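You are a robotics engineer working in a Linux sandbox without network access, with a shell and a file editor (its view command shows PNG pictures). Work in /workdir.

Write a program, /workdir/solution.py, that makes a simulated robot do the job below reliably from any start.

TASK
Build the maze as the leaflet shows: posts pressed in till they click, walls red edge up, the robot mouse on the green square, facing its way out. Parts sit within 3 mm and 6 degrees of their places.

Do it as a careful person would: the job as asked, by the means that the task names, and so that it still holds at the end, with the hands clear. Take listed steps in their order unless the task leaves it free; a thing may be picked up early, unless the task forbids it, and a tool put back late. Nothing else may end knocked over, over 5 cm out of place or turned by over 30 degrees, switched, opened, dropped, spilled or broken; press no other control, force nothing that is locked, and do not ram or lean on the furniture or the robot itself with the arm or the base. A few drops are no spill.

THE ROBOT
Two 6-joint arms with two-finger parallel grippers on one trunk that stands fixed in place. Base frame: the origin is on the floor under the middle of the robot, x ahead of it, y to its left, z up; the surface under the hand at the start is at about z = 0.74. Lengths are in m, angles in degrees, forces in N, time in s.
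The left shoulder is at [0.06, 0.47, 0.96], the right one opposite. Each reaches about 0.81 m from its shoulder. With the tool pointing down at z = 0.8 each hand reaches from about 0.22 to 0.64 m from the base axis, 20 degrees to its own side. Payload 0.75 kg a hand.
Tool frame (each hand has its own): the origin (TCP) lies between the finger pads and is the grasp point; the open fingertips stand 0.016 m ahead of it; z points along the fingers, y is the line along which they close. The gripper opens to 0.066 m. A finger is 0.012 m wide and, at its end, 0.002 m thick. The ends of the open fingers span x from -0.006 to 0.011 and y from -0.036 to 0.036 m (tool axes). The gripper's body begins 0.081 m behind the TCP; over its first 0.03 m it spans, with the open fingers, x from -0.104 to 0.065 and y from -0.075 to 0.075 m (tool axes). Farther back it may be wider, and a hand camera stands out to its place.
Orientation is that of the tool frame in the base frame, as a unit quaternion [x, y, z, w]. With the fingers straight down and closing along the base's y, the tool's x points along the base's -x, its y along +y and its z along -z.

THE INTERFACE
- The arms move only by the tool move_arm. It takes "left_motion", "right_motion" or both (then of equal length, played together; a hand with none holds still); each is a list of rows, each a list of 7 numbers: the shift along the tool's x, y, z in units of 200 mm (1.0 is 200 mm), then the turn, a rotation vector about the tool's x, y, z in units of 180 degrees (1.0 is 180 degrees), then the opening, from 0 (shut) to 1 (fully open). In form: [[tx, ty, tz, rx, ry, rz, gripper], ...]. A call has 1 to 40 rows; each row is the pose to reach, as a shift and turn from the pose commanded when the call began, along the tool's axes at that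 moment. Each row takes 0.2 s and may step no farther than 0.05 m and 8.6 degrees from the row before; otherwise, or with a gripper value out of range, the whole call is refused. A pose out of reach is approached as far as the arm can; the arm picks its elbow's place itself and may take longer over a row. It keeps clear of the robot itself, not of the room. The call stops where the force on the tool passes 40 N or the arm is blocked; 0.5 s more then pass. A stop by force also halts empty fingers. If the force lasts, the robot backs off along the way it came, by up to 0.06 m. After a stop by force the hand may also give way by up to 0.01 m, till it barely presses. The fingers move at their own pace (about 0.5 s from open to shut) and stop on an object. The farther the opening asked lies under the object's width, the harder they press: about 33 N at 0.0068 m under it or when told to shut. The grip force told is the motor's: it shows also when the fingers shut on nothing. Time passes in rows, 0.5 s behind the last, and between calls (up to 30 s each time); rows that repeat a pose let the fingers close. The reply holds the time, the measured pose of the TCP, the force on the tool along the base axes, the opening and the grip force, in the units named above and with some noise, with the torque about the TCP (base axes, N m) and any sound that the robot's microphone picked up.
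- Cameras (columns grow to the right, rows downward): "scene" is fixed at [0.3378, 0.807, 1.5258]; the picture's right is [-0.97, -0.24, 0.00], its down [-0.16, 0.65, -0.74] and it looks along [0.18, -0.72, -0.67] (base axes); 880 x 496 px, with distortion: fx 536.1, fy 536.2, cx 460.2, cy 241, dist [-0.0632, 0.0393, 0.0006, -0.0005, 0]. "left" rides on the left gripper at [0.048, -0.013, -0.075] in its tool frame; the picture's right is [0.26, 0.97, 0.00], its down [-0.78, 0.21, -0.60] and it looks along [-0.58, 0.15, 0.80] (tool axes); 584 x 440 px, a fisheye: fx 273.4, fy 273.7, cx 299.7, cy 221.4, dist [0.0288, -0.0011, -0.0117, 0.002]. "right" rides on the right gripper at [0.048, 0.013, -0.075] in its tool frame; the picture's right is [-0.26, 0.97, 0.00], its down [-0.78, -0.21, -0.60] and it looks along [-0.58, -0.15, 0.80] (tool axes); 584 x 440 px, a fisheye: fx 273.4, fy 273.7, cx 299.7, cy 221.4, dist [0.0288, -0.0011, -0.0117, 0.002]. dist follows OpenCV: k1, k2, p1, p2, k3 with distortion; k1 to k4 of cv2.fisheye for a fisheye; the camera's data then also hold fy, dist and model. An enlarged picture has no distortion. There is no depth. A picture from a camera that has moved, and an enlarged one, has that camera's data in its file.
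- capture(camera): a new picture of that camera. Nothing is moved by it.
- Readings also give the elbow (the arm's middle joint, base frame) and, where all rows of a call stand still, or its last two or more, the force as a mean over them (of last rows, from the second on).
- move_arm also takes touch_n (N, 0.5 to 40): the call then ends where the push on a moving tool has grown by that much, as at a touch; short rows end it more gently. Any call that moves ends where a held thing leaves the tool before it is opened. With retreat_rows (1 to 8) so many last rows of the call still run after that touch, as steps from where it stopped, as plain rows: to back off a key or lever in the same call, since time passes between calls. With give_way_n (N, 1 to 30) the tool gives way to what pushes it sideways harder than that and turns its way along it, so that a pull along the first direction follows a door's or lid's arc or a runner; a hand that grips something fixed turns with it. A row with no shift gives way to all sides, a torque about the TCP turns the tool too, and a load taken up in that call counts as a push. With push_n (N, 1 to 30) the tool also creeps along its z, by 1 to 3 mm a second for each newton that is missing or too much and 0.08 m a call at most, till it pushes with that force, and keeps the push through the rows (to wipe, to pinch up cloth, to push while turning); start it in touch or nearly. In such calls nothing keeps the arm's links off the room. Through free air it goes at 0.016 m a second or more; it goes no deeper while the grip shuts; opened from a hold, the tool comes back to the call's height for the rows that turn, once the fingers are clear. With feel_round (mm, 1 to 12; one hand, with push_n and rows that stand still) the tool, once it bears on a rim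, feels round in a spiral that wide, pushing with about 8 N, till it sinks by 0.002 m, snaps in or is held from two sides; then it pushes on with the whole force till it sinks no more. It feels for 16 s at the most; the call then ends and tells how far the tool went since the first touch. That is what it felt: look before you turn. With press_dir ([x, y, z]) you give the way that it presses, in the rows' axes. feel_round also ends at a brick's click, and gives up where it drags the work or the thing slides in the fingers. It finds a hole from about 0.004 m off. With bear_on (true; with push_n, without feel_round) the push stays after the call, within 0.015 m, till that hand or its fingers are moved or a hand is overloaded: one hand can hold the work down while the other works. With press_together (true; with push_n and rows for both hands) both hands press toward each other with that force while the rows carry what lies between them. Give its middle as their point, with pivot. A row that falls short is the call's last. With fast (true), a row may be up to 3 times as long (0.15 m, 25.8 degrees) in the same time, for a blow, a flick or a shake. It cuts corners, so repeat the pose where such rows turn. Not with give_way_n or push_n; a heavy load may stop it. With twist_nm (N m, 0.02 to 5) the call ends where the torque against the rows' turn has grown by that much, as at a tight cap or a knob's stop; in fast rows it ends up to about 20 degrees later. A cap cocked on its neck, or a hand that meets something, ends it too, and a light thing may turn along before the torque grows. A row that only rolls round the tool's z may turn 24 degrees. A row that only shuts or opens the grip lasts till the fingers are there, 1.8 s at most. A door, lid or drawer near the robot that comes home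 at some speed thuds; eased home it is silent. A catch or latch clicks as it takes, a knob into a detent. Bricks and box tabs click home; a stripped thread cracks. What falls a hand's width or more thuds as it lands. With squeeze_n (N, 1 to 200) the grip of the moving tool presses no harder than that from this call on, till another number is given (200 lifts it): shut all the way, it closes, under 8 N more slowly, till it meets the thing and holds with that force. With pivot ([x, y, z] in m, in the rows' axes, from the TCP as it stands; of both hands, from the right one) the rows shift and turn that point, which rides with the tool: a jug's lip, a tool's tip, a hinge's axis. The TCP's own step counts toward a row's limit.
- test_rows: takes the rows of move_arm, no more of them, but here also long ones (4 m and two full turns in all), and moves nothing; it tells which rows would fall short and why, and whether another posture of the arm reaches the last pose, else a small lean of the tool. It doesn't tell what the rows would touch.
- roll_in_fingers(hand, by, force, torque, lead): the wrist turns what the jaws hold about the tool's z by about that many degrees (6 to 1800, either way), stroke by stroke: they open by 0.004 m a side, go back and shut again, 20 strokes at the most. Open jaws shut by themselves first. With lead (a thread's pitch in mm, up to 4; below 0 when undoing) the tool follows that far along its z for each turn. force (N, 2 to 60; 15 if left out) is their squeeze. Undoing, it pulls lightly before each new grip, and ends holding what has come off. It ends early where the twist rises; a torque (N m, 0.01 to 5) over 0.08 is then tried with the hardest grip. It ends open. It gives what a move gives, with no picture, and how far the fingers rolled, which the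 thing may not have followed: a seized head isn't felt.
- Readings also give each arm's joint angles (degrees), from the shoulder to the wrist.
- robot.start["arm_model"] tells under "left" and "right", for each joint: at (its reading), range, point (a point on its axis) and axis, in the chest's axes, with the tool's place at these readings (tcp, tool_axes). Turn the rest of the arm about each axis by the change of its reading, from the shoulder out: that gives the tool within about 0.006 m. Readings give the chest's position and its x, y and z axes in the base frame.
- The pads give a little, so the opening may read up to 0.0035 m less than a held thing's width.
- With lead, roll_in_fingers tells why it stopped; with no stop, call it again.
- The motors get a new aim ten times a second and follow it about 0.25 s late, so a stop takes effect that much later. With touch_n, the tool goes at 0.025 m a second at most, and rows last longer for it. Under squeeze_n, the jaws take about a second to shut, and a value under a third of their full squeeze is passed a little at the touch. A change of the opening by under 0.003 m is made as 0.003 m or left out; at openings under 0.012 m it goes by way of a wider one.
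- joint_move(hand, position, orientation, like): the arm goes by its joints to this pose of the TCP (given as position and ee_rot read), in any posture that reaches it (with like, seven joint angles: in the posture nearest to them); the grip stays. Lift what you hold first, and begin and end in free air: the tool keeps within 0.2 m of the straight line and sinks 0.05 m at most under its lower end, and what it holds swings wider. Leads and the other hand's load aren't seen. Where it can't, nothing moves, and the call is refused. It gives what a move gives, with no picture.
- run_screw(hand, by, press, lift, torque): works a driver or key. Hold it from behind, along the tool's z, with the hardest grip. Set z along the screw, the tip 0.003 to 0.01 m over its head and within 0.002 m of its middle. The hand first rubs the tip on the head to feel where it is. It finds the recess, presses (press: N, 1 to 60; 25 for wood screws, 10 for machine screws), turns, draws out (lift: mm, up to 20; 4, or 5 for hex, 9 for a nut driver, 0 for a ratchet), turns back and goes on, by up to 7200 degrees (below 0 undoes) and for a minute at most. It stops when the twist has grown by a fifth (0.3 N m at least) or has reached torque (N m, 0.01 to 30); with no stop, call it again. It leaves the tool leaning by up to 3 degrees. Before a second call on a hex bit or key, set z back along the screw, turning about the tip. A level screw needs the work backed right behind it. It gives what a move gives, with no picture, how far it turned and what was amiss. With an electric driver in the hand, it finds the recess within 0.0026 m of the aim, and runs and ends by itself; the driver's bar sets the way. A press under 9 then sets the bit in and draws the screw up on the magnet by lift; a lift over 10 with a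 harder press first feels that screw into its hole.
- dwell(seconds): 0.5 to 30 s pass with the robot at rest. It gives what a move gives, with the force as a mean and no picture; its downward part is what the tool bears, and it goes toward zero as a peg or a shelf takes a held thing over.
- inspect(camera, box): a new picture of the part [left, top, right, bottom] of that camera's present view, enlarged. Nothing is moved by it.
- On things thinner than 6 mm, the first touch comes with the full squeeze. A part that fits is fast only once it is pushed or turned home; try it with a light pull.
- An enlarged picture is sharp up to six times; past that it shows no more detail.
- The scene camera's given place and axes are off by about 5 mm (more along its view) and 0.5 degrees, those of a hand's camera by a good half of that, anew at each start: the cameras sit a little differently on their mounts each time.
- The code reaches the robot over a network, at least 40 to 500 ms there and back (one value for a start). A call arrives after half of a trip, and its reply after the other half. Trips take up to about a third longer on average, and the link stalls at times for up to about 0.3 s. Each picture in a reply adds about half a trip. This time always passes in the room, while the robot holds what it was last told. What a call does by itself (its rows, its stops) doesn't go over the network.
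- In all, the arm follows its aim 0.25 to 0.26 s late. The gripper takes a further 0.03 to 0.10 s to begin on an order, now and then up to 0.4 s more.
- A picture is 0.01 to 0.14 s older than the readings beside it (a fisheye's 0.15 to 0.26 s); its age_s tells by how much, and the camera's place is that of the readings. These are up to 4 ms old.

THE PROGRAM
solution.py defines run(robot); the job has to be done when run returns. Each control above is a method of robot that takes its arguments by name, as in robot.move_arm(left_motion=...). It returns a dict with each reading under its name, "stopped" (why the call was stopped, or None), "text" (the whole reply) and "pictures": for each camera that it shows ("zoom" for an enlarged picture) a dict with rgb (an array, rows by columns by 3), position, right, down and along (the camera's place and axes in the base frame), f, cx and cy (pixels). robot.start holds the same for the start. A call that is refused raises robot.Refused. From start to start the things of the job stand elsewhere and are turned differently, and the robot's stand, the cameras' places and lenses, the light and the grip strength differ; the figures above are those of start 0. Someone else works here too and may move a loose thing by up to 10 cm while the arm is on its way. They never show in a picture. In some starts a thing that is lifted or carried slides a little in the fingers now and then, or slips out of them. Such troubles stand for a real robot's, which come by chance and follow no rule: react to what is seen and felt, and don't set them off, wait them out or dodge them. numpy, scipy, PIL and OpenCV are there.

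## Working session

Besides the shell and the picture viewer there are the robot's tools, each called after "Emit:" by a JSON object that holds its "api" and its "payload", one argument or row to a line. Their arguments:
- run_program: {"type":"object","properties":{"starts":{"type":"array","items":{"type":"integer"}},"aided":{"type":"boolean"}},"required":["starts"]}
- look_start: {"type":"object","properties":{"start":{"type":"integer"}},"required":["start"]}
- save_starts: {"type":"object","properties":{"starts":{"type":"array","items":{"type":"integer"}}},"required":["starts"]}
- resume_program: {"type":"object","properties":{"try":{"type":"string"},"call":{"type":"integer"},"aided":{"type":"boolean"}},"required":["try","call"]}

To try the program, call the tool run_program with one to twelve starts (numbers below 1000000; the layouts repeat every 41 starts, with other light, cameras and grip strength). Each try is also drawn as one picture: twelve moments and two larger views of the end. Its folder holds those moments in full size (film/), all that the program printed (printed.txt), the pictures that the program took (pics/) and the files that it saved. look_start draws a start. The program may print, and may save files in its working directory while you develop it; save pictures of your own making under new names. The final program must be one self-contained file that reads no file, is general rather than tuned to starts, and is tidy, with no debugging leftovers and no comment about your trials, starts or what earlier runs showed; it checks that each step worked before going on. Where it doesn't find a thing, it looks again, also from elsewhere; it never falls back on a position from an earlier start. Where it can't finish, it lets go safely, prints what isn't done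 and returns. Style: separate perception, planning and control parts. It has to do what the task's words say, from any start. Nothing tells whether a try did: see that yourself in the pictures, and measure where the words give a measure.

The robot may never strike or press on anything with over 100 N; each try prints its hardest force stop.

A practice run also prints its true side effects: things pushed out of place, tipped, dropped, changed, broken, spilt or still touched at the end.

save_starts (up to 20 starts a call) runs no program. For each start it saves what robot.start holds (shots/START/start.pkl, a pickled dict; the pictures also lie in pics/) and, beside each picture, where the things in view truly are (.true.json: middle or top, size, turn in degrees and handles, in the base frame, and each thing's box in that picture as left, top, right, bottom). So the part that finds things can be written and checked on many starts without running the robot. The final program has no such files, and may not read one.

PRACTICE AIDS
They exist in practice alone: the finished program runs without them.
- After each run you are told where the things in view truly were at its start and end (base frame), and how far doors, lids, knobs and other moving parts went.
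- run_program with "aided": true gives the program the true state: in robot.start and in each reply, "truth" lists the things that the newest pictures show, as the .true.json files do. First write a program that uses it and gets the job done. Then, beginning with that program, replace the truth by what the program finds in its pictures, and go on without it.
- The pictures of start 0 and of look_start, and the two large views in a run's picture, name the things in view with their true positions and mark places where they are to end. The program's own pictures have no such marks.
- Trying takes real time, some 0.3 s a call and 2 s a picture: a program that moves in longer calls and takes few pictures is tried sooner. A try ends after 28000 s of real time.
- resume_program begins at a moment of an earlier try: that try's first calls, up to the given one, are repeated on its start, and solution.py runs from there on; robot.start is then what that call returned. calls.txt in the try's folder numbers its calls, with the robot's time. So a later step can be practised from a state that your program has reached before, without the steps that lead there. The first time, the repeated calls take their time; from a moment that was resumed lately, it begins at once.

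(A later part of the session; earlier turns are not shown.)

```bash
cd /workdir && ls && wc -l src/* && ls dev runs && cat src/00_head.py src/10_kit.py
```

```text
dev
pics
runs
shots
solution.py
src
start0
  154 src/00_head.py
  195 src/10_kit.py
  192 src/20_vision.py
  119 src/25_finders.py
  141 src/30_arm.py
  275 src/40_plan.py
  286 src/50_control.py
  319 src/60_job.py
 1681 total
dev:
__pycache__
a2.py
a3.py
a4.py
build.py
cal.pkl
common.py
e1.py
e10.py
e11.py
e12.py
e2.py
e3.py
e4.py
e5.py
e6.py
e7.py
e8.py
e9.py
eng.py
f1.py
f2.py
f3.py
hooks.py
kit.py
lay.py
leaf.py
m1.py
m2.py
m3.py
m4.py
maze.py
mont.py
ov.py
p1.py
p2.py
sheet.py
show.sh
state_cal0.pkl
state_mouse.pkl
state_post0.pkl
state_post1.pkl
state_post2.pkl
state_wall0.pkl
t1.py
t2.py
t3.py
t4.py
t5.py
t6.py
t7.py
t8.py
util.py
v1.py

runs:
002_start1
003_start0
004_start1
004_start11
004_start12
004_start15
004_start16
004_start2
004_start5
004_start6
004_start7
004_start8
005_start0
006_start0
006_start2
007_start0
007_start2
008_start0
009_start0
010_start0
011_start0
012_start0
013_start0
014_start0
015_start0
016_start0
017_start0
018_start3
019_start0
020_start0
021_start0
022_start0
023_start0
024_start0
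025_start0
026_start0
027_start0
028_start0
029_start0
030_start0
031_start0
032_start0
033_start0
034_start0
035_start0
036_start0
037_start0
038_start0
039_start0
040_start0
041_start0
042_start0
"""Build the practice maze: posts, walls, goal beacon and robot mouse.

All poses are 4 x 4 matrices in the board frame: its origin lies in the middle
of the maze floor, x points from the green square's row to the gold square's
row, y towards the green square's side and z up.  Lengths are in metres.
"""
import itertools

import cv2
import numpy as np
from scipy.spatial import ConvexHull
from scipy.spatial.transform import Rotation

MM = 1e-3
DEG = np.pi / 180
EX, EY, EZ = np.eye(3)


class Trouble(Exception):
    """A step did not work."""


# ----------------------------------------------------------------------------
# Geometry
# ----------------------------------------------------------------------------

def rot(vector):
    return cv2.Rodrigues(np.asarray(vector, float))[0]


def rotvec(matrix):
    return Rotation.from_matrix(matrix).as_rotvec()


def pose(position=(0, 0, 0), rotation=None):
    T = np.eye(4)
    T[:3, 3] = position
    if rotation is not None:
        T[:3, :3] = rotation
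    return T


def upright(position, yaw=0.0):
    return pose(position, rot(yaw * EZ))


def inv(T):
    return pose(-T[:3, :3].T @ T[:3, 3], T[:3, :3].T)


def apply(T, points):
    return np.asarray(points) @ T[:3, :3].T + T[:3, 3]


def exp6(x):
    return pose(x[:3], rot(x[3:]))


def log6(T):
    return np.r_[T[:3, 3], rotvec(T[:3, :3])]


def gap6(goal, T):
    """Shift and turn (about T's origin, in outer axes) that take T to goal."""
    return np.r_[goal[:3, 3] - T[:3, 3], rotvec(goal[:3, :3] @ T[:3, :3].T)]


def nudged(T, x):
    return pose(T[:3, 3] + x[:3], rot(x[3:]) @ T[:3, :3])


def raised(T, height):
    return pose(height * EZ) @ T


def unit(v):
    return v / (np.linalg.norm(v, axis=-1, keepdims=True) + 1e-12)


def yaw_of(T):
    return np.arctan2(T[1, 0], T[0, 0])


def tilt_of(T):
    return np.arccos(np.clip(T[2, 2], -1, 1))


def wrap(angle, period=2 * np.pi):
    return (angle + period / 2) % period - period / 2


def orthonormal(columns):
    u, _, v = np.linalg.svd(np.array(columns, float).T)
    return u @ v


def tool_pose(position, heading, lean=0.0, roll=0.0):
    """Fingers down, then leaning towards the heading and rolled about it."""
    turn = rot(heading * EZ) @ rot(roll * EX) @ rot(-lean * EY)
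    return pose(position, turn @ np.diag([-1.0, 1.0, -1.0]))


class Solid:
    """A convex body, as the hull of its corners."""

    def __init__(self, corners, planes=None):
        self.corners = np.array(corners, float)
        if planes is None:
            planes = np.unique(np.round(ConvexHull(self.corners).equations, 7), axis=0)
        self.planes = planes
        self.low, self.high = self.corners.min(0), self.corners.max(0)

    def at(self, T):
        return Solid(apply(T, self.corners), self.planes @ inv(T))

    def heights(self, points):
        """How far each point lies outside each face's plane."""
        return points @ self.planes[:, :3].T + self.planes[:, 3]


def box(xs, ys, zs):
    """A solid from its spans in millimetres."""
    return Solid(np.array(list(itertools.product(xs, ys, zs))) * MM)


def placed(T, solids):
    return [solid.at(T) for solid in solids]


def cylinder(radius, zs):
    """An upright solid from its radius and span in millimetres."""
    angles = np.arange(0, 360, 22.5) * DEG
    return Solid(np.array([(radius * np.cos(a), radius * np.sin(a), z) for a in angles for z in zs]) * MM)


def skin(corners, counts):
    """Points all over a body with eight corners, given in the order of box."""
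    shares = np.array([share for share in itertools.product(*(np.linspace(0, 1, n) for n in counts))
                       if 0 in share or 1 in share])
    weights = [np.where(corner, shares, 1 - shares).prod(1) for corner in itertools.product((0, 1), repeat=3)]
    return np.transpose(weights) @ corners


def distances(points, solids, limit):
    """How far each point is at least from the solids, up to a limit."""
    result = np.full(len(points), limit)
    low, high = points.min(0, initial=9) - limit, points.max(0, initial=-9) + limit
    x, y, z = points.T.copy()
    for solid in solids:
        if (solid.low < high).all() and (solid.high > low).all():
            a, b = solid.low - limit, solid.high + limit
            near = np.flatnonzero((x > a[0]) & (x < b[0]) & (y > a[1]) & (y < b[1]) & (z > a[2]) & (z < b[2]))
            result[near] = np.minimum(result[near], solid.heights(points[near]).max(1))
    return result


# ----------------------------------------------------------------------------
# The kit and its leaflet
# ----------------------------------------------------------------------------

PITCH = 90 * MM
HEIGHT = 40 * MM
TABLE = -12 * MM
PEG = 9 * MM

# Grid points are (column, row) as in the leaflet's view from above.  Within a
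# step the far places come first, since the hands reach over the near ones.
POST_HOLES = [(3, 2), (2, 2), (3, 1), (1, 2), (2, 1), (1, 1)]
WALL_LINES = [((0, 2), (1, 2)), ((1, 1), (2, 1)), ((1, 0), (1, 1)),
              ((2, 2), (2, 3)), ((2, 2), (3, 2)), ((3, 1), (3, 2))]
GREEN_CELL = (0.5, 0.5)
GOLD_CELL = (2.5, 2.5)

RED, GREEN = (1, -1, 0), (-1, 1, 0)
ANY = (0, 0, 0)
WHITE, GOLD, BLUE = (0, 0.3, 0.7), (0.5, 0.5, -1), (-1, 0, 1)


def grid(column, row, z=0.0):
    return np.array([(row - 1.5) * PITCH, (2 - column) * PITCH, z])


def wall_place(a, b):
    return upright((grid(*a) + grid(*b)) / 2, 0 if a[0] == b[0] else 90 * DEG)


def line(a, b, inward, colour, count):
    """Edge samples, one a row: point, direction, way into the face, colour."""
    a, b = np.array(a, float), np.array(b, float)
    points = a + np.outer((np.arange(count) + 0.5) / count, b - a)
    return np.hstack([points, np.tile(np.r_[unit(b - a), inward, colour], (count, 1))])


def rectangle(centre, hx, hy, colour, nx, ny, side=1):
    c, rows = np.array(centre, float), []
    for s in (-1, 1):
        rows.append(line(c + [-0.85 * hx, s * hy, 0], c + [0.85 * hx, s * hy, 0], -s * side * EY, colour, nx))
        rows.append(line(c + [s * hx, -0.85 * hy, 0], c + [s * hx, 0.85 * hy, 0], -s * side * EX, colour, ny))
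    return np.vstack(rows)


def moved(T, edges):
    R = T[:3, :3].T
    return np.hstack([apply(T, edges[:, :3]), edges[:, 3:6] @ R, edges[:, 6:9] @ R, edges[:, 9:]])


def post_top(count):
    ribs = [rectangle((a * 5.1 * MM, b * 5.1 * MM, HEIGHT), 1.9 * MM, 1.9 * MM, RED, count, count)
            for a in (-1, 1) for b in (-1, 1)]
    return np.vstack(ribs + [rectangle((0, 0, HEIGHT), 3.3 * MM, 3.3 * MM, RED, count, count)])


def crease(a, b, count):
    """Samples of an edge without a known colour, between points in millimetres."""
    return line(np.array(a) * MM, np.array(b) * MM, 0 * EX, ANY, count)


def repeated(rows, times):
    """The edges and their copies, turned evenly about the vertical."""
    return np.vstack([moved(upright((0, 0, 0), 2 * np.pi * k / times), np.vstack(rows)) for k in range(times)])


def socket(centre):
    c = centre + 0.1 * MM * EZ
    return np.vstack([rectangle(c, 6.6 * MM, 6.6 * MM, WHITE, 4, 4),
                      rectangle(c, 3.6 * MM, 3.6 * MM, WHITE, 3, 3, side=-1)])


RIM_POSTS = [(i, j) for i in range(5) for j in range(4) if (i, j) not in POST_HOLES]
RIM_WALLS = ([((i, j), (i, j + 1)) for i in (0, 4) for j in range(3)]
             + [((i, j), (i + 1, j)) for j in (0, 3) for i in range(4)])


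def board_edges():
    rows = [socket(grid(*hole)) for hole in POST_HOLES + [GOLD_CELL]]
    rows += [moved(pose(grid(*point)), post_top(1)) for point in RIM_POSTS]
    for ends in RIM_WALLS:
        T = wall_place(*ends)
        rows.append(moved(T, rectangle((0, 0, HEIGHT), 40 * MM, 5.9 * MM, RED, 12, 0)))
        s = -np.sign(T[:3, 1] @ T[:3, 3])
        rows.append(moved(T, line((-34 * MM, s * 6 * MM, 0), (34 * MM, s * 6 * MM, 0), EZ, WHITE, 8)))
    for cell, colour in ((GREEN_CELL, GREEN), (GOLD_CELL, GOLD)):
        rows.append(rectangle(grid(*cell, 0.1 * MM), 33 * MM, 33 * MM, colour, 12, 12))
    return np.vstack(rows)


BOARD_EDGES = board_edges()
RIM_SOLIDS = ([box((x - 6, x + 6), (-186, 186), (0, 40)) for x in (-135, 135)]
              + [box((-141, 141), (y - 6, y + 6), (0, 40)) for y in (-180, 180)])

PEG_EDGES = repeated([crease((3.45, 3.45, -7), (3.45, 3.45, 0), 5), crease((3.45, -3, -7.5), (3.45, 3, -7.5), 4),
                      crease((2.45, -2, -9), (2.45, 2, -9), 3)], 4)
PEG_SOLID = Solid(np.vstack([box((-3.45, 3.45), (-3.45, 3.45), (-7.5, 0)).corners,
                             box((-2.45, 2.45), (-2.45, 2.45), (-9, 0)).corners]))
POST_EDGES = np.vstack([post_top(3), PEG_EDGES, repeated(
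    [crease((7, 7, 1), (7, 7, 39), 20)]
    + [crease((7, y, 1), (7, y, 37), 10) for y in (-2.1, 2.1)]
    + [crease((7, y * 2.6, 0), (7, y * 6.6, 0), 4) for y in (-1, 1)], 4)])
POST_SOLIDS = ([box((a * 2.1, a * 7), (b * 2.1, b * 7), (0, 38)) for a in (-1, 1) for b in (-1, 1)]
               + [box((-3.45, 3.45), (-3.45, 3.45), (0, 40)), PEG_SOLID])
WALL_EDGES = np.vstack([rectangle((0, 0, HEIGHT), 37.5 * MM, 5.9 * MM, RED, 20, 5), repeated(
    [crease((-35, 6, 0), (35, 6, 0), 16)]
    + [crease((x, 6, 3), (x, 6, 39), 8) for x in (-37.5, 37.5)]
    + [crease((41, y, 3), (41, y, 39), 6) for y in (-1.6, 1.6)], 2)])
WALL_SOLIDS = [box((-37.5, 37.5), (-6, 6), (0, 40)), box((-41, 41), (-1.6, 1.6), (0, 40))]


def ring(radius, z, count):
    """Samples of a level circle, in millimetres."""
    return repeated([crease((radius, -1, z), (radius, 1, z), 1)], count)


def outline(corners, z, colour, spacing):
    """Samples of a level, anticlockwise polygon of one colour, in millimetres."""
    corners = np.array([(x, y, z) for x, y in corners]) * MM
    return np.vstack([line(a, b, unit(np.cross(EZ, b - a)), colour, int(np.linalg.norm(b - a) / (spacing * MM)))
                      for a, b in zip(corners, np.roll(corners, -1, 0))])


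def mirrored(half):
    return half + [(x, -y) for x, y in half[::-1] if y]


def beacon_edges(eye):
    """The beacon is round, so its outline depends on where the eye is."""
    rows = [PEG_EDGES, ring(12, 0, 36), ring(12, 30, 36), ring(10, 30, 24)]
    for radius, low, high, count in ((12, 2, 28, 26), (10, 31, 37, 6)):
        for side in (-1, 1):
            angle = np.arctan2(eye[1], eye[0]) + side * np.arccos(min(1, radius * MM / np.hypot(*eye[:2])))
            rows.append(moved(upright((0, 0, 0), angle), crease((radius, 0, low), (radius, 0, high), count)))
    return np.vstack(rows)


BEACON_SOLIDS = [cylinder(12, (0, 30)), cylinder(10, (30, 44)), PEG_SOLID]
MOUSE_PLATE = mirrored([(-25, -14), (1, -14), (7, -19), (17, -19), (28, -10)])
MOUSE_EDGES = np.vstack(
    [outline(mirrored([(-19, -2.6), (-9.3, -2.6), (-9.3, -7.5), (3, 0)]), 32, (1, 0.5, 0), 1.5)]
    + [outline(mirrored([(-22.5, -9.5), (6.5, -9.5)]), z, BLUE, 3) for z in (17.5, 31.5)]
    + [outline(MOUSE_PLATE, z, GREEN, 4) for z in (3, 5)]
    + [line((x * MM, y * MM, 19 * MM), (x * MM, y * MM, 30 * MM), -unit(np.array([x + 8, y, 0])), BLUE, 4)
       for x in (-22.5, 6.5) for y in (-9.5, 9.5)]
    + [moved(pose((-11.5 * MM, y * MM, 11.5 * MM), rot(90 * DEG * EX)), ring(6.8, 0, 12)) for y in (-20.6, 20.6)])
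MOUSE_SOLIDS = ([box((-22.4, 6.4), (-9.4, 9.4), (17, 31.4)), box((-21, -2), (-13.5, 13.5), (5, 17)),
                 box((-25, 1), (-14, 14), (3, 5)), box((9, 24), (-15, 15), (5, 9)), box((18, 22), (-2, 2), (0, 3)),
                 Solid(np.array([(x, y, z) for x, y in MOUSE_PLATE[1:-1] for z in (3, 5)]) * MM)]
                + [cylinder(11.5, (-3, 3)).at(pose((-11.5 * MM, y * MM, 11.5 * MM), rot(90 * DEG * EX)))
                   for y in (-17.5, 17.5)])

# The fingers pinch with their very tips, at this point of the tool frame.
PINCH = np.array([3.2, 0, 15.5]) * MM
FINGERTIP = np.array([9, 0, 17]) * MM


class Kind:
    """A sort of part: its looks, its shape and where it can be pinched.

    Its frame lies in the middle of its body's underside.  From above it shows
    a patch of its colour around the mark.  Each pinch is x and z, the hand's
    heading, the width and how risky it is.  All is in millimetres and degrees.
    """

    def __init__(self, name, count, edges, solids, turns, colour, mark, patch, pinches):
        self.name, self.count, self.solids, self.colour = name, count, solids, colour
        self.edges = edges if callable(edges) else lambda eye: edges
        self.mark, self.patch = np.array(mark) * MM, np.array(patch) * MM
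        self.twins = np.array([upright((0, 0, 0), 2 * np.pi * k / turns) for k in range(turns)])
        points = np.vstack([solid.corners for solid in solids] + [self.edges(EX)[:, :3]])
        self.points = points[np.unique(np.round(points / (4 * MM)), axis=0, return_index=True)[1]]
        self.middle = (points.min(0) + points.max(0)) / 2
        self.pegged = PEG_SOLID in solids
        leans = np.arange(-180, 180, 5) * DEG
        self.grasps = np.array([tool_pose((x * MM, 0, z * MM), heading * DEG, lean) @ pose(-PINCH)
                                for x, z, heading, _, _ in pinches for lean in leans])
        self.widths = np.repeat([pinch[3] * MM for pinch in pinches], len(leans))
        self.risks = np.repeat([pinch[4] for pinch in pinches], len(leans))


POST = Kind("post", 6, POST_EDGES, POST_SOLIDS, 4, RED, (0, 0, 40), (14, 14),
            [(0, z, heading, width, risk + more) for heading, width, risk in ((0, 14, 0), (45, 19.8, 1))
             for z, more in ((30, 0), (20, 0.5), (8, 1))])
WALL = Kind("wall", 6, WALL_EDGES, WALL_SOLIDS, 2, RED, (0, 0, 40), (75, 12),
            [(x, z, 0, 12, (x / 31) ** 2) for x in (-31, -16, 0, 16, 31) for z in (31, 24)])
BEACON = Kind("beacon", 1, beacon_edges, BEACON_SOLIDS, 4, GOLD, (0, 0, 12), (28, 20),
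              [(0, z, heading, width, risk) for heading in range(0, 90, 15)
               for z, width, risk in ((6, 24, 0), (15, 24, 0), (26, 24, 0), (34, 20, 1))])
MOUSE = Kind("mouse", 1, MOUSE_EDGES, MOUSE_SOLIDS, 1, BLUE, (-8, 0, 32), (36, 24),
             [(x, 27, heading, 20, 0) for heading in (0, 180) for x in (-7, 0)]
             + [(-8, 25, heading, 30, 0.5) for heading in (90, 270)])
KINDS = [POST, WALL, BEACON, MOUSE]
```

```bash
cd /workdir && cat src/20_vision.py src/25_finders.py
```

```text
# ----------------------------------------------------------------------------
# Perception
# ----------------------------------------------------------------------------

class Lens:
    """Projection of a camera: pinhole, with radial distortion, or fisheye."""

    def __init__(self, picture):
        self.focal = np.array([picture["f"], picture.get("fy", picture["f"])])
        self.centre = np.array([picture["cx"], picture["cy"]])
        self.model = picture.get("model")
        self.dist = picture.get("dist")

    def project(self, points):
        k = self.dist
        if self.model == "fisheye":
            r = np.hypot(points[:, 0], points[:, 1]) + 1e-12
            t = np.arctan2(r, points[:, 2])
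            bent = t * np.polyval([k[3], k[2], k[1], k[0], 1], np.minimum(t * t, 2.0))
            return self.centre + self.focal * points[:, :2] * (bent / r)[:, None]
        xy = points[:, :2] / np.maximum(points[:, 2:], 1e-4)
        if self.model:
            xy = xy * np.polyval([k[4], k[1], k[0], 1], np.minimum((xy ** 2).sum(1), 1.5))[:, None]
        return self.centre + self.focal * xy


class View:
    """A picture together with the pose of the camera that took it."""

    def __init__(self, picture):
        self.lens = Lens(picture)
        self.image = picture["rgb"].astype(np.float32)
        axes = orthonormal([picture["right"], picture["down"], picture["along"]])
        self.told = pose(picture["position"], axes)
        self.pose = self.told
        self.blinds = []

    def pixels(self, points):
        """Where the points lie in the picture, and whether they are in it."""
        local = apply(inv(self.pose), points)
        uv = self.lens.project(local)
        size = np.array(self.image.shape[1::-1])
        inside = (local[:, 2] > 0.01) & (uv > 3).all(1) & (uv < size - 4).all(1)
        if self.lens.model == "fisheye":
            inside &= np.linalg.norm(uv - self.lens.centre, axis=1) < 1.03 * self.lens.focal[0]
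        return uv, inside

    def sample(self, uv):
        """Colours at a two-dimensional array of pixel positions."""
        uv = np.clip(uv, -10, 5000).astype(np.float32)
        return cv2.remap(self.image, uv[..., 0], uv[..., 1], cv2.INTER_LINEAR, borderMode=cv2.BORDER_REPLICATE)

    def plan(self, centre, half, step):
        """The picture laid on a level plane: colours, points and validity."""
        xs, ys = (np.arange(-h, h, step) for h in half)
        points = np.stack(np.meshgrid(xs, ys, [0.0], indexing="ij"), -1)[:, :, 0] + centre
        uv, inside = self.pixels(points.reshape(-1, 3))
        inside = inside.reshape(points.shape[:2])
        return self.sample(uv.reshape(*inside.shape, 2)) * inside[..., None], points, inside


def colour_mask(rgb, colour):
    r, g, b = np.moveaxis(rgb, -1, 0)
    if colour == RED:
        return (r - g > 40) & (g < 0.62 * r) & (g - b < 0.45 * (r - g))
    if colour == GREEN:
        return (g - r > 20) & (r < 0.75 * g) & (g > b)
    if colour == BLUE:
        return (b - r > 35) & (r < 0.65 * b) & (b > g)
    return (g - b > 55) & (b < 0.6 * g) & (r > 0.9 * g) & (g > 0.62 * r)


def hidden(points, eye, solids):
    """Which points lie behind one of the solids, seen from the eye."""
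    result = np.zeros(len(points), bool)
    length = np.linalg.norm(eye - points, axis=1)
    for solid in solids:
        near = solid.heights(points) + 0.05 * MM
        rate = solid.heights(eye) + 0.05 * MM - near
        crossing = -near / np.where(np.abs(rate) < 1e-12, 1e-12, rate)
        enter = np.where(rate < 0, crossing, 0).max(1)
        leave = np.where(rate >= 0, crossing, 1).min(1)
        result |= (leave - np.maximum(enter, 0)) * length > 0.2 * MM
    return result


def find_edges(view, edges, solids, reach):
    """Search across each visible edge sample for the step of its colour.

    Returns the samples' indices, the places and normals of the steps found,
    and how many samples were in sight.
    """
    uv, usable = view.pixels(edges[:, :3])
    index = np.flatnonzero(usable)
    index = index[~hidden(edges[index, :3], view.pose[:3, 3], list(solids) + view.blinds)]
    if not len(index):
        return index, np.zeros((0, 2)), np.zeros((0, 2)), 0
    e, uv = edges[index], uv[index]
    along = unit(view.pixels(e[:, :3] + 1e-4 * e[:, 3:6])[0] - uv)
    inward = view.pixels(e[:, :3] + 1e-4 * e[:, 6:9])[0] - uv
    normal = along[:, ::-1] * [-1, 1]
    normal[(normal * inward).sum(1) < 0] *= -1
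    steps = np.arange(-reach - 3, reach + 4)
    across = uv[:, None] + steps[:, None] * normal[:, None]
    profile = sum(view.sample(across + s * along[:, None]) for s in (-1.2, 0, 1.2)) / 3
    slope = 0.7 * (profile[:, 3:-1] - profile[:, 1:-3]) + 0.3 * (profile[:, 4:] - profile[:, :-4])
    slope = np.where(e[:, 9:].any(1)[:, None], np.einsum("nkc,nc->nk", slope, e[:, 9:]), np.linalg.norm(slope, axis=2))
    before, here, after = slope[:, :-2], slope[:, 1:-1], slope[:, 2:]
    steps = steps[3:-3]
    score = here * ((here >= before) & (here > after)) * (1 - 0.5 * (steps / reach) ** 2)
    n, j = np.arange(len(e)), score.argmax(1)
    a, b, c = before[n, j], here[n, j], after[n, j]
    found = (score[n, j] > 0) & (b > 14)
    offset = steps[j] + 0.5 * (a - c) / np.minimum(a - 2 * b + c, -1e-6)
    return index[found], (uv + offset[:, None] * normal)[found], normal[found], len(e)


def edge_equations(view, points, places, normals, pivot):
    """Pixel misfits, and their change as the points shift and turn about pivot."""
    uv = view.pixels(points)[0]
    slope = np.stack([((view.pixels(points + 1e-5 * d)[0] - uv) * normals).sum(1) for d in np.eye(3)], 1) / 1e-5
    return ((uv - places) * normals).sum(1), np.hstack([slope, np.cross(points - pivot, slope)])


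class Fit:
    """A pose from edges, with the number of samples that agree and were in sight."""

    def __init__(self, T, agree, seen, information):
        self.pose, self.agree, self.seen, self.information = T, agree, seen, information
        self.share = agree / max(seen, 1)


def fit_edges(views, start, model, spread, reaches):
    """Fit the pose of a thing to its edges in the views.

    model(T, eye) gives the thing's edges in its own frame and the solids that
    may hide them; spread is the doubt about start, as shift and turn.
    """
    T, prior = start, np.diag(1 / np.asarray(spread, float) ** 2)
    for reach in reaches:
        matches, seen = [], 0
        for view in views:
            edges, solids = model(T, view.pose[:3, 3])
            index, places, normals, count = find_edges(view, moved(T, edges), solids, reach)
            matches.append((view, edges[index, :3], places, normals))
            seen += count
        for step in range(5):
            parts = [edge_equations(view, apply(T, points), places, normals, T[:3, 3])
                     for view, points, places, normals in matches]
            misfit, J = (np.concatenate(column) for column in zip(*parts))
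            scale = max(0.9, 0.5 * reach * 0.8 ** step)
            weight = 1 / (scale ** 2 * (1 + (misfit / scale) ** 2) ** 2)
            information = J.T @ (J * weight[:, None])
            T = nudged(T, -np.linalg.solve(information + prior, J.T @ (weight * misfit) + prior @ gap6(T, start)))
    return Fit(T, int((np.abs(misfit) < 1.3).sum()), seen, information)


def register(views, solids, shift, turn, reaches):
    """Fit the pose of the camera that took the views to the board's edges."""
    camera = views[0].pose
    edges = moved(inv(camera), BOARD_EDGES)

    def model(T, eye):
        return edges, placed(T @ inv(camera), solids)

    fit = fit_edges(views, camera, model, [shift] * 3 + [turn] * 3, reaches)
    fit.pose = camera @ inv(fit.pose) @ camera
    return fit


def guess_board(view, table_height):
    """Rough poses of the board in the view's frame, from its colours, best first."""
    step = 5 * MM
    centre = view.pose[:3, 3] * [1, 1, 0] + (table_height - TABLE) * EZ
    layers = []
    for colour, z, weight in ((RED, HEIGHT, 2.0), (GREEN, 0, 1.0), (GOLD, 0, 1.0)):
        rgb, points, _ = view.plan(centre + z * EZ, (0.8, 0.8), step)
        mask = cv2.GaussianBlur(colour_mask(rgb, colour).astype(np.float32), (0, 0), 2.0)
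        layers.append((mask, BOARD_EDGES[(BOARD_EDGES[:, 9:] == colour).all(1), :3], weight))
    guesses, half = [], 50
    for yaw in np.arange(-180, 180, 5) * DEG:
        score = 0
        for mask, outline, weight in layers:
            template = np.zeros((2 * half + 1,) * 2, np.float32)
            cells = np.round(apply(upright((0, 0, 0), yaw), outline)[:, :2] / step).astype(int) + half
            np.add.at(template, tuple(cells.T), weight / len(cells))
            score = score + cv2.matchTemplate(mask, template, cv2.TM_CCORR)
        i, j = np.unravel_index(score.argmax(), score.shape)
        guesses.append((score[i, j], upright(points[i + half, j + half], yaw)))
    return [T for _, T in sorted(guesses, key=lambda guess: -guess[0])[:3]]


def fit_part(kind, view, starts, spread, solids, reach):
    """The best fit of a part from several starting poses, searching reach metres around."""
    def model(T, eye):
        return kind.edges(apply(inv(T), eye)), placed(T, kind.solids) + solids

    eye, middle = view.pose[:3, 3], apply(starts[0], kind.middle)
    between = np.linspace(eye, middle, 30)
    solids = [solid for solid in solids if solid.heights(between).max(1).min() < 60 * MM]
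    scale = view.lens.focal[0] / np.linalg.norm(eye - middle)
    reaches = [int(np.clip(share * reach * scale, 3, 24)) for share in (1, 0.5, 0.25, 0.1)]
    best = None
    for start in starts:
        fit = fit_edges([view], start, model, spread, reaches)
        if best is None or fit.agree > best.agree:
            best = fit
        if best.share > 0.85:
            break
    return best


def scattered(T, spread, count):
    """The pose and others around it."""
    offsets = np.random.default_rng(0).normal(size=(count - 1, 6)) * spread
    return [T] + [nudged(T, offset) for offset in offsets]


def convincing(fit):
    return fit.agree >= 20 and fit.share > 0.5


def standing_parts(kind, view, centre, solids):
    """Fits of the upright parts of a kind around the centre, from patches of their colour."""
    level, step = (0.0 if kind.pegged else TABLE), 1.5 * MM
    rgb, points, _ = view.plan(np.r_[centre[:2], level + kind.mark[2]], (0.25, 0.25), step)
    mask = cv2.morphologyEx(colour_mask(rgb, kind.colour).astype(np.uint8), cv2.MORPH_CLOSE, np.ones((3, 3)))
    count, labels = cv2.connectedComponents(mask)
    fits = []
    for label in range(1, count):
        patch = points[labels == label]
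        if len(patch) < 25:
            continue
        variances, axes = np.linalg.eigh(np.cov(patch[:, :2].T))
        width, length = np.sqrt(12 * variances)
        if not (0.5 * kind.patch[0] < length < 1.7 * kind.patch[0] and 0.5 * kind.patch[1] < width < 1.9 * kind.patch[1]):
            continue
        yaws = {WALL: [np.arctan2(axes[1, 1], axes[0, 1])], MOUSE: np.arange(0, 360, 15) * DEG,
                POST: np.array([0, 22, 45, 67]) * DEG, BEACON: [0.0]}[kind]
        starts = [T for yaw in yaws for T in scattered(upright(patch.mean(0), yaw) @ pose(-kind.mark),
                                                       RESTING * [1, 1, 0, 0, 0, 0], 24 // len(yaws))]
        if distances(apply(starts[0], kind.middle)[None], solids, 10 * MM)[0] < 5 * MM:
            continue
        fit = fit_part(kind, view, starts, RESTING, solids, 6 * MM)
        fit = fit_part(kind, view, scattered(fit.pose, 0.3 * RESTING, 4), RESTING, solids, 3 * MM)
        trace('  spot', kind.name, fit.pose[:3, 3] / MM, yaw_of(fit.pose) / DEG, fit.agree, fit.seen)  # dbg
        if convincing(fit):
            fits.append(fit)
    return fits


RESTING = np.array([5 * MM, 5 * MM, 1.5 * MM, 0.4 * DEG, 0.4 * DEG, 6 * DEG])
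HELD = np.array([4 * MM, 1 * MM, 4 * MM, 2 * DEG, 10 * DEG, 2 * DEG])


def held_part(kind, view, mount, fingers, expected):
    """The pose of a part in the tool frame: it may have slid or swung between the pads."""
    camera, blinds = view.pose, view.blinds
    view.pose, view.blinds = mount, fingers
    fit = fit_part(kind, view, scattered(expected, 0.25 * HELD, 6), HELD, [], 3 * MM)
    for size in (1, 2.5):
        if fit.share < 0.7:
            swings = np.random.default_rng(1).normal(size=(int(24 * size), 3)) * [3 * MM, 3 * MM, 12 * DEG] * size
            starts = [pose(PINCH + [x, 0, z], rot(angle * EY)) @ pose(-PINCH) @ expected for x, z, angle in swings]
            other = fit_part(kind, view, starts, HELD, [], 5 * MM)
            fit = max(fit, other, key=lambda f: f.agree * f.share)
    view.pose, view.blinds = camera, blinds
    return fit


class Part:
    """One part of the kit, as last seen."""

    def __init__(self, kind):
        self.kind = kind
        self.pose = None
        self.hand, self.held, self.width = None, None, 0.0
        self.built = False

    def solids(self):
        if self.hand:
            return placed(self.hand.tool @ self.held, self.kind.solids)
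        return [] if self.pose is None else placed(self.pose, self.kind.solids)


class Scene:
    """What is known of the table."""

    def __init__(self):
        self.parts = [Part(kind) for kind in KINDS for _ in range(kind.count)]
        leaflet = [(x + 0.45 * z, y, z) for x in (0.18, 0.3) for y in (-0.19, 0.19) for z in (TABLE, 0.26)]
        self.fixtures = RIM_SOLIDS + [box((-900, 900), (-900, 900), (-100, -12)),
                                      box((-150, 150), (-205, 205), (-12, 0)), Solid(leaflet)]

    def solids(self, without=None):
        return self.fixtures + [solid for part in self.parts if part is not without for solid in part.solids()]

    def missing(self):
        return [part for part in self.parts if part.pose is None and not part.hand]

    def discover(self, view, centre):
        """Take in the missing parts that stand in the view."""
        for kind in KINDS:
            missing = [part for part in self.missing() if part.kind is kind]
            fits = standing_parts(kind, view, centre, self.solids()) if missing else []
            for part, fit in zip(missing, sorted(fits, key=lambda fit: -fit.agree)):
                part.pose = upright(np.r_[fit.pose[:2, 3], 0.0 if kind.pegged else TABLE], yaw_of(fit.pose))
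                if kind.pegged:
                    self.fixtures.append(box((-28, 28), (-28, 28), (-12, 0)).at(part.pose))
```

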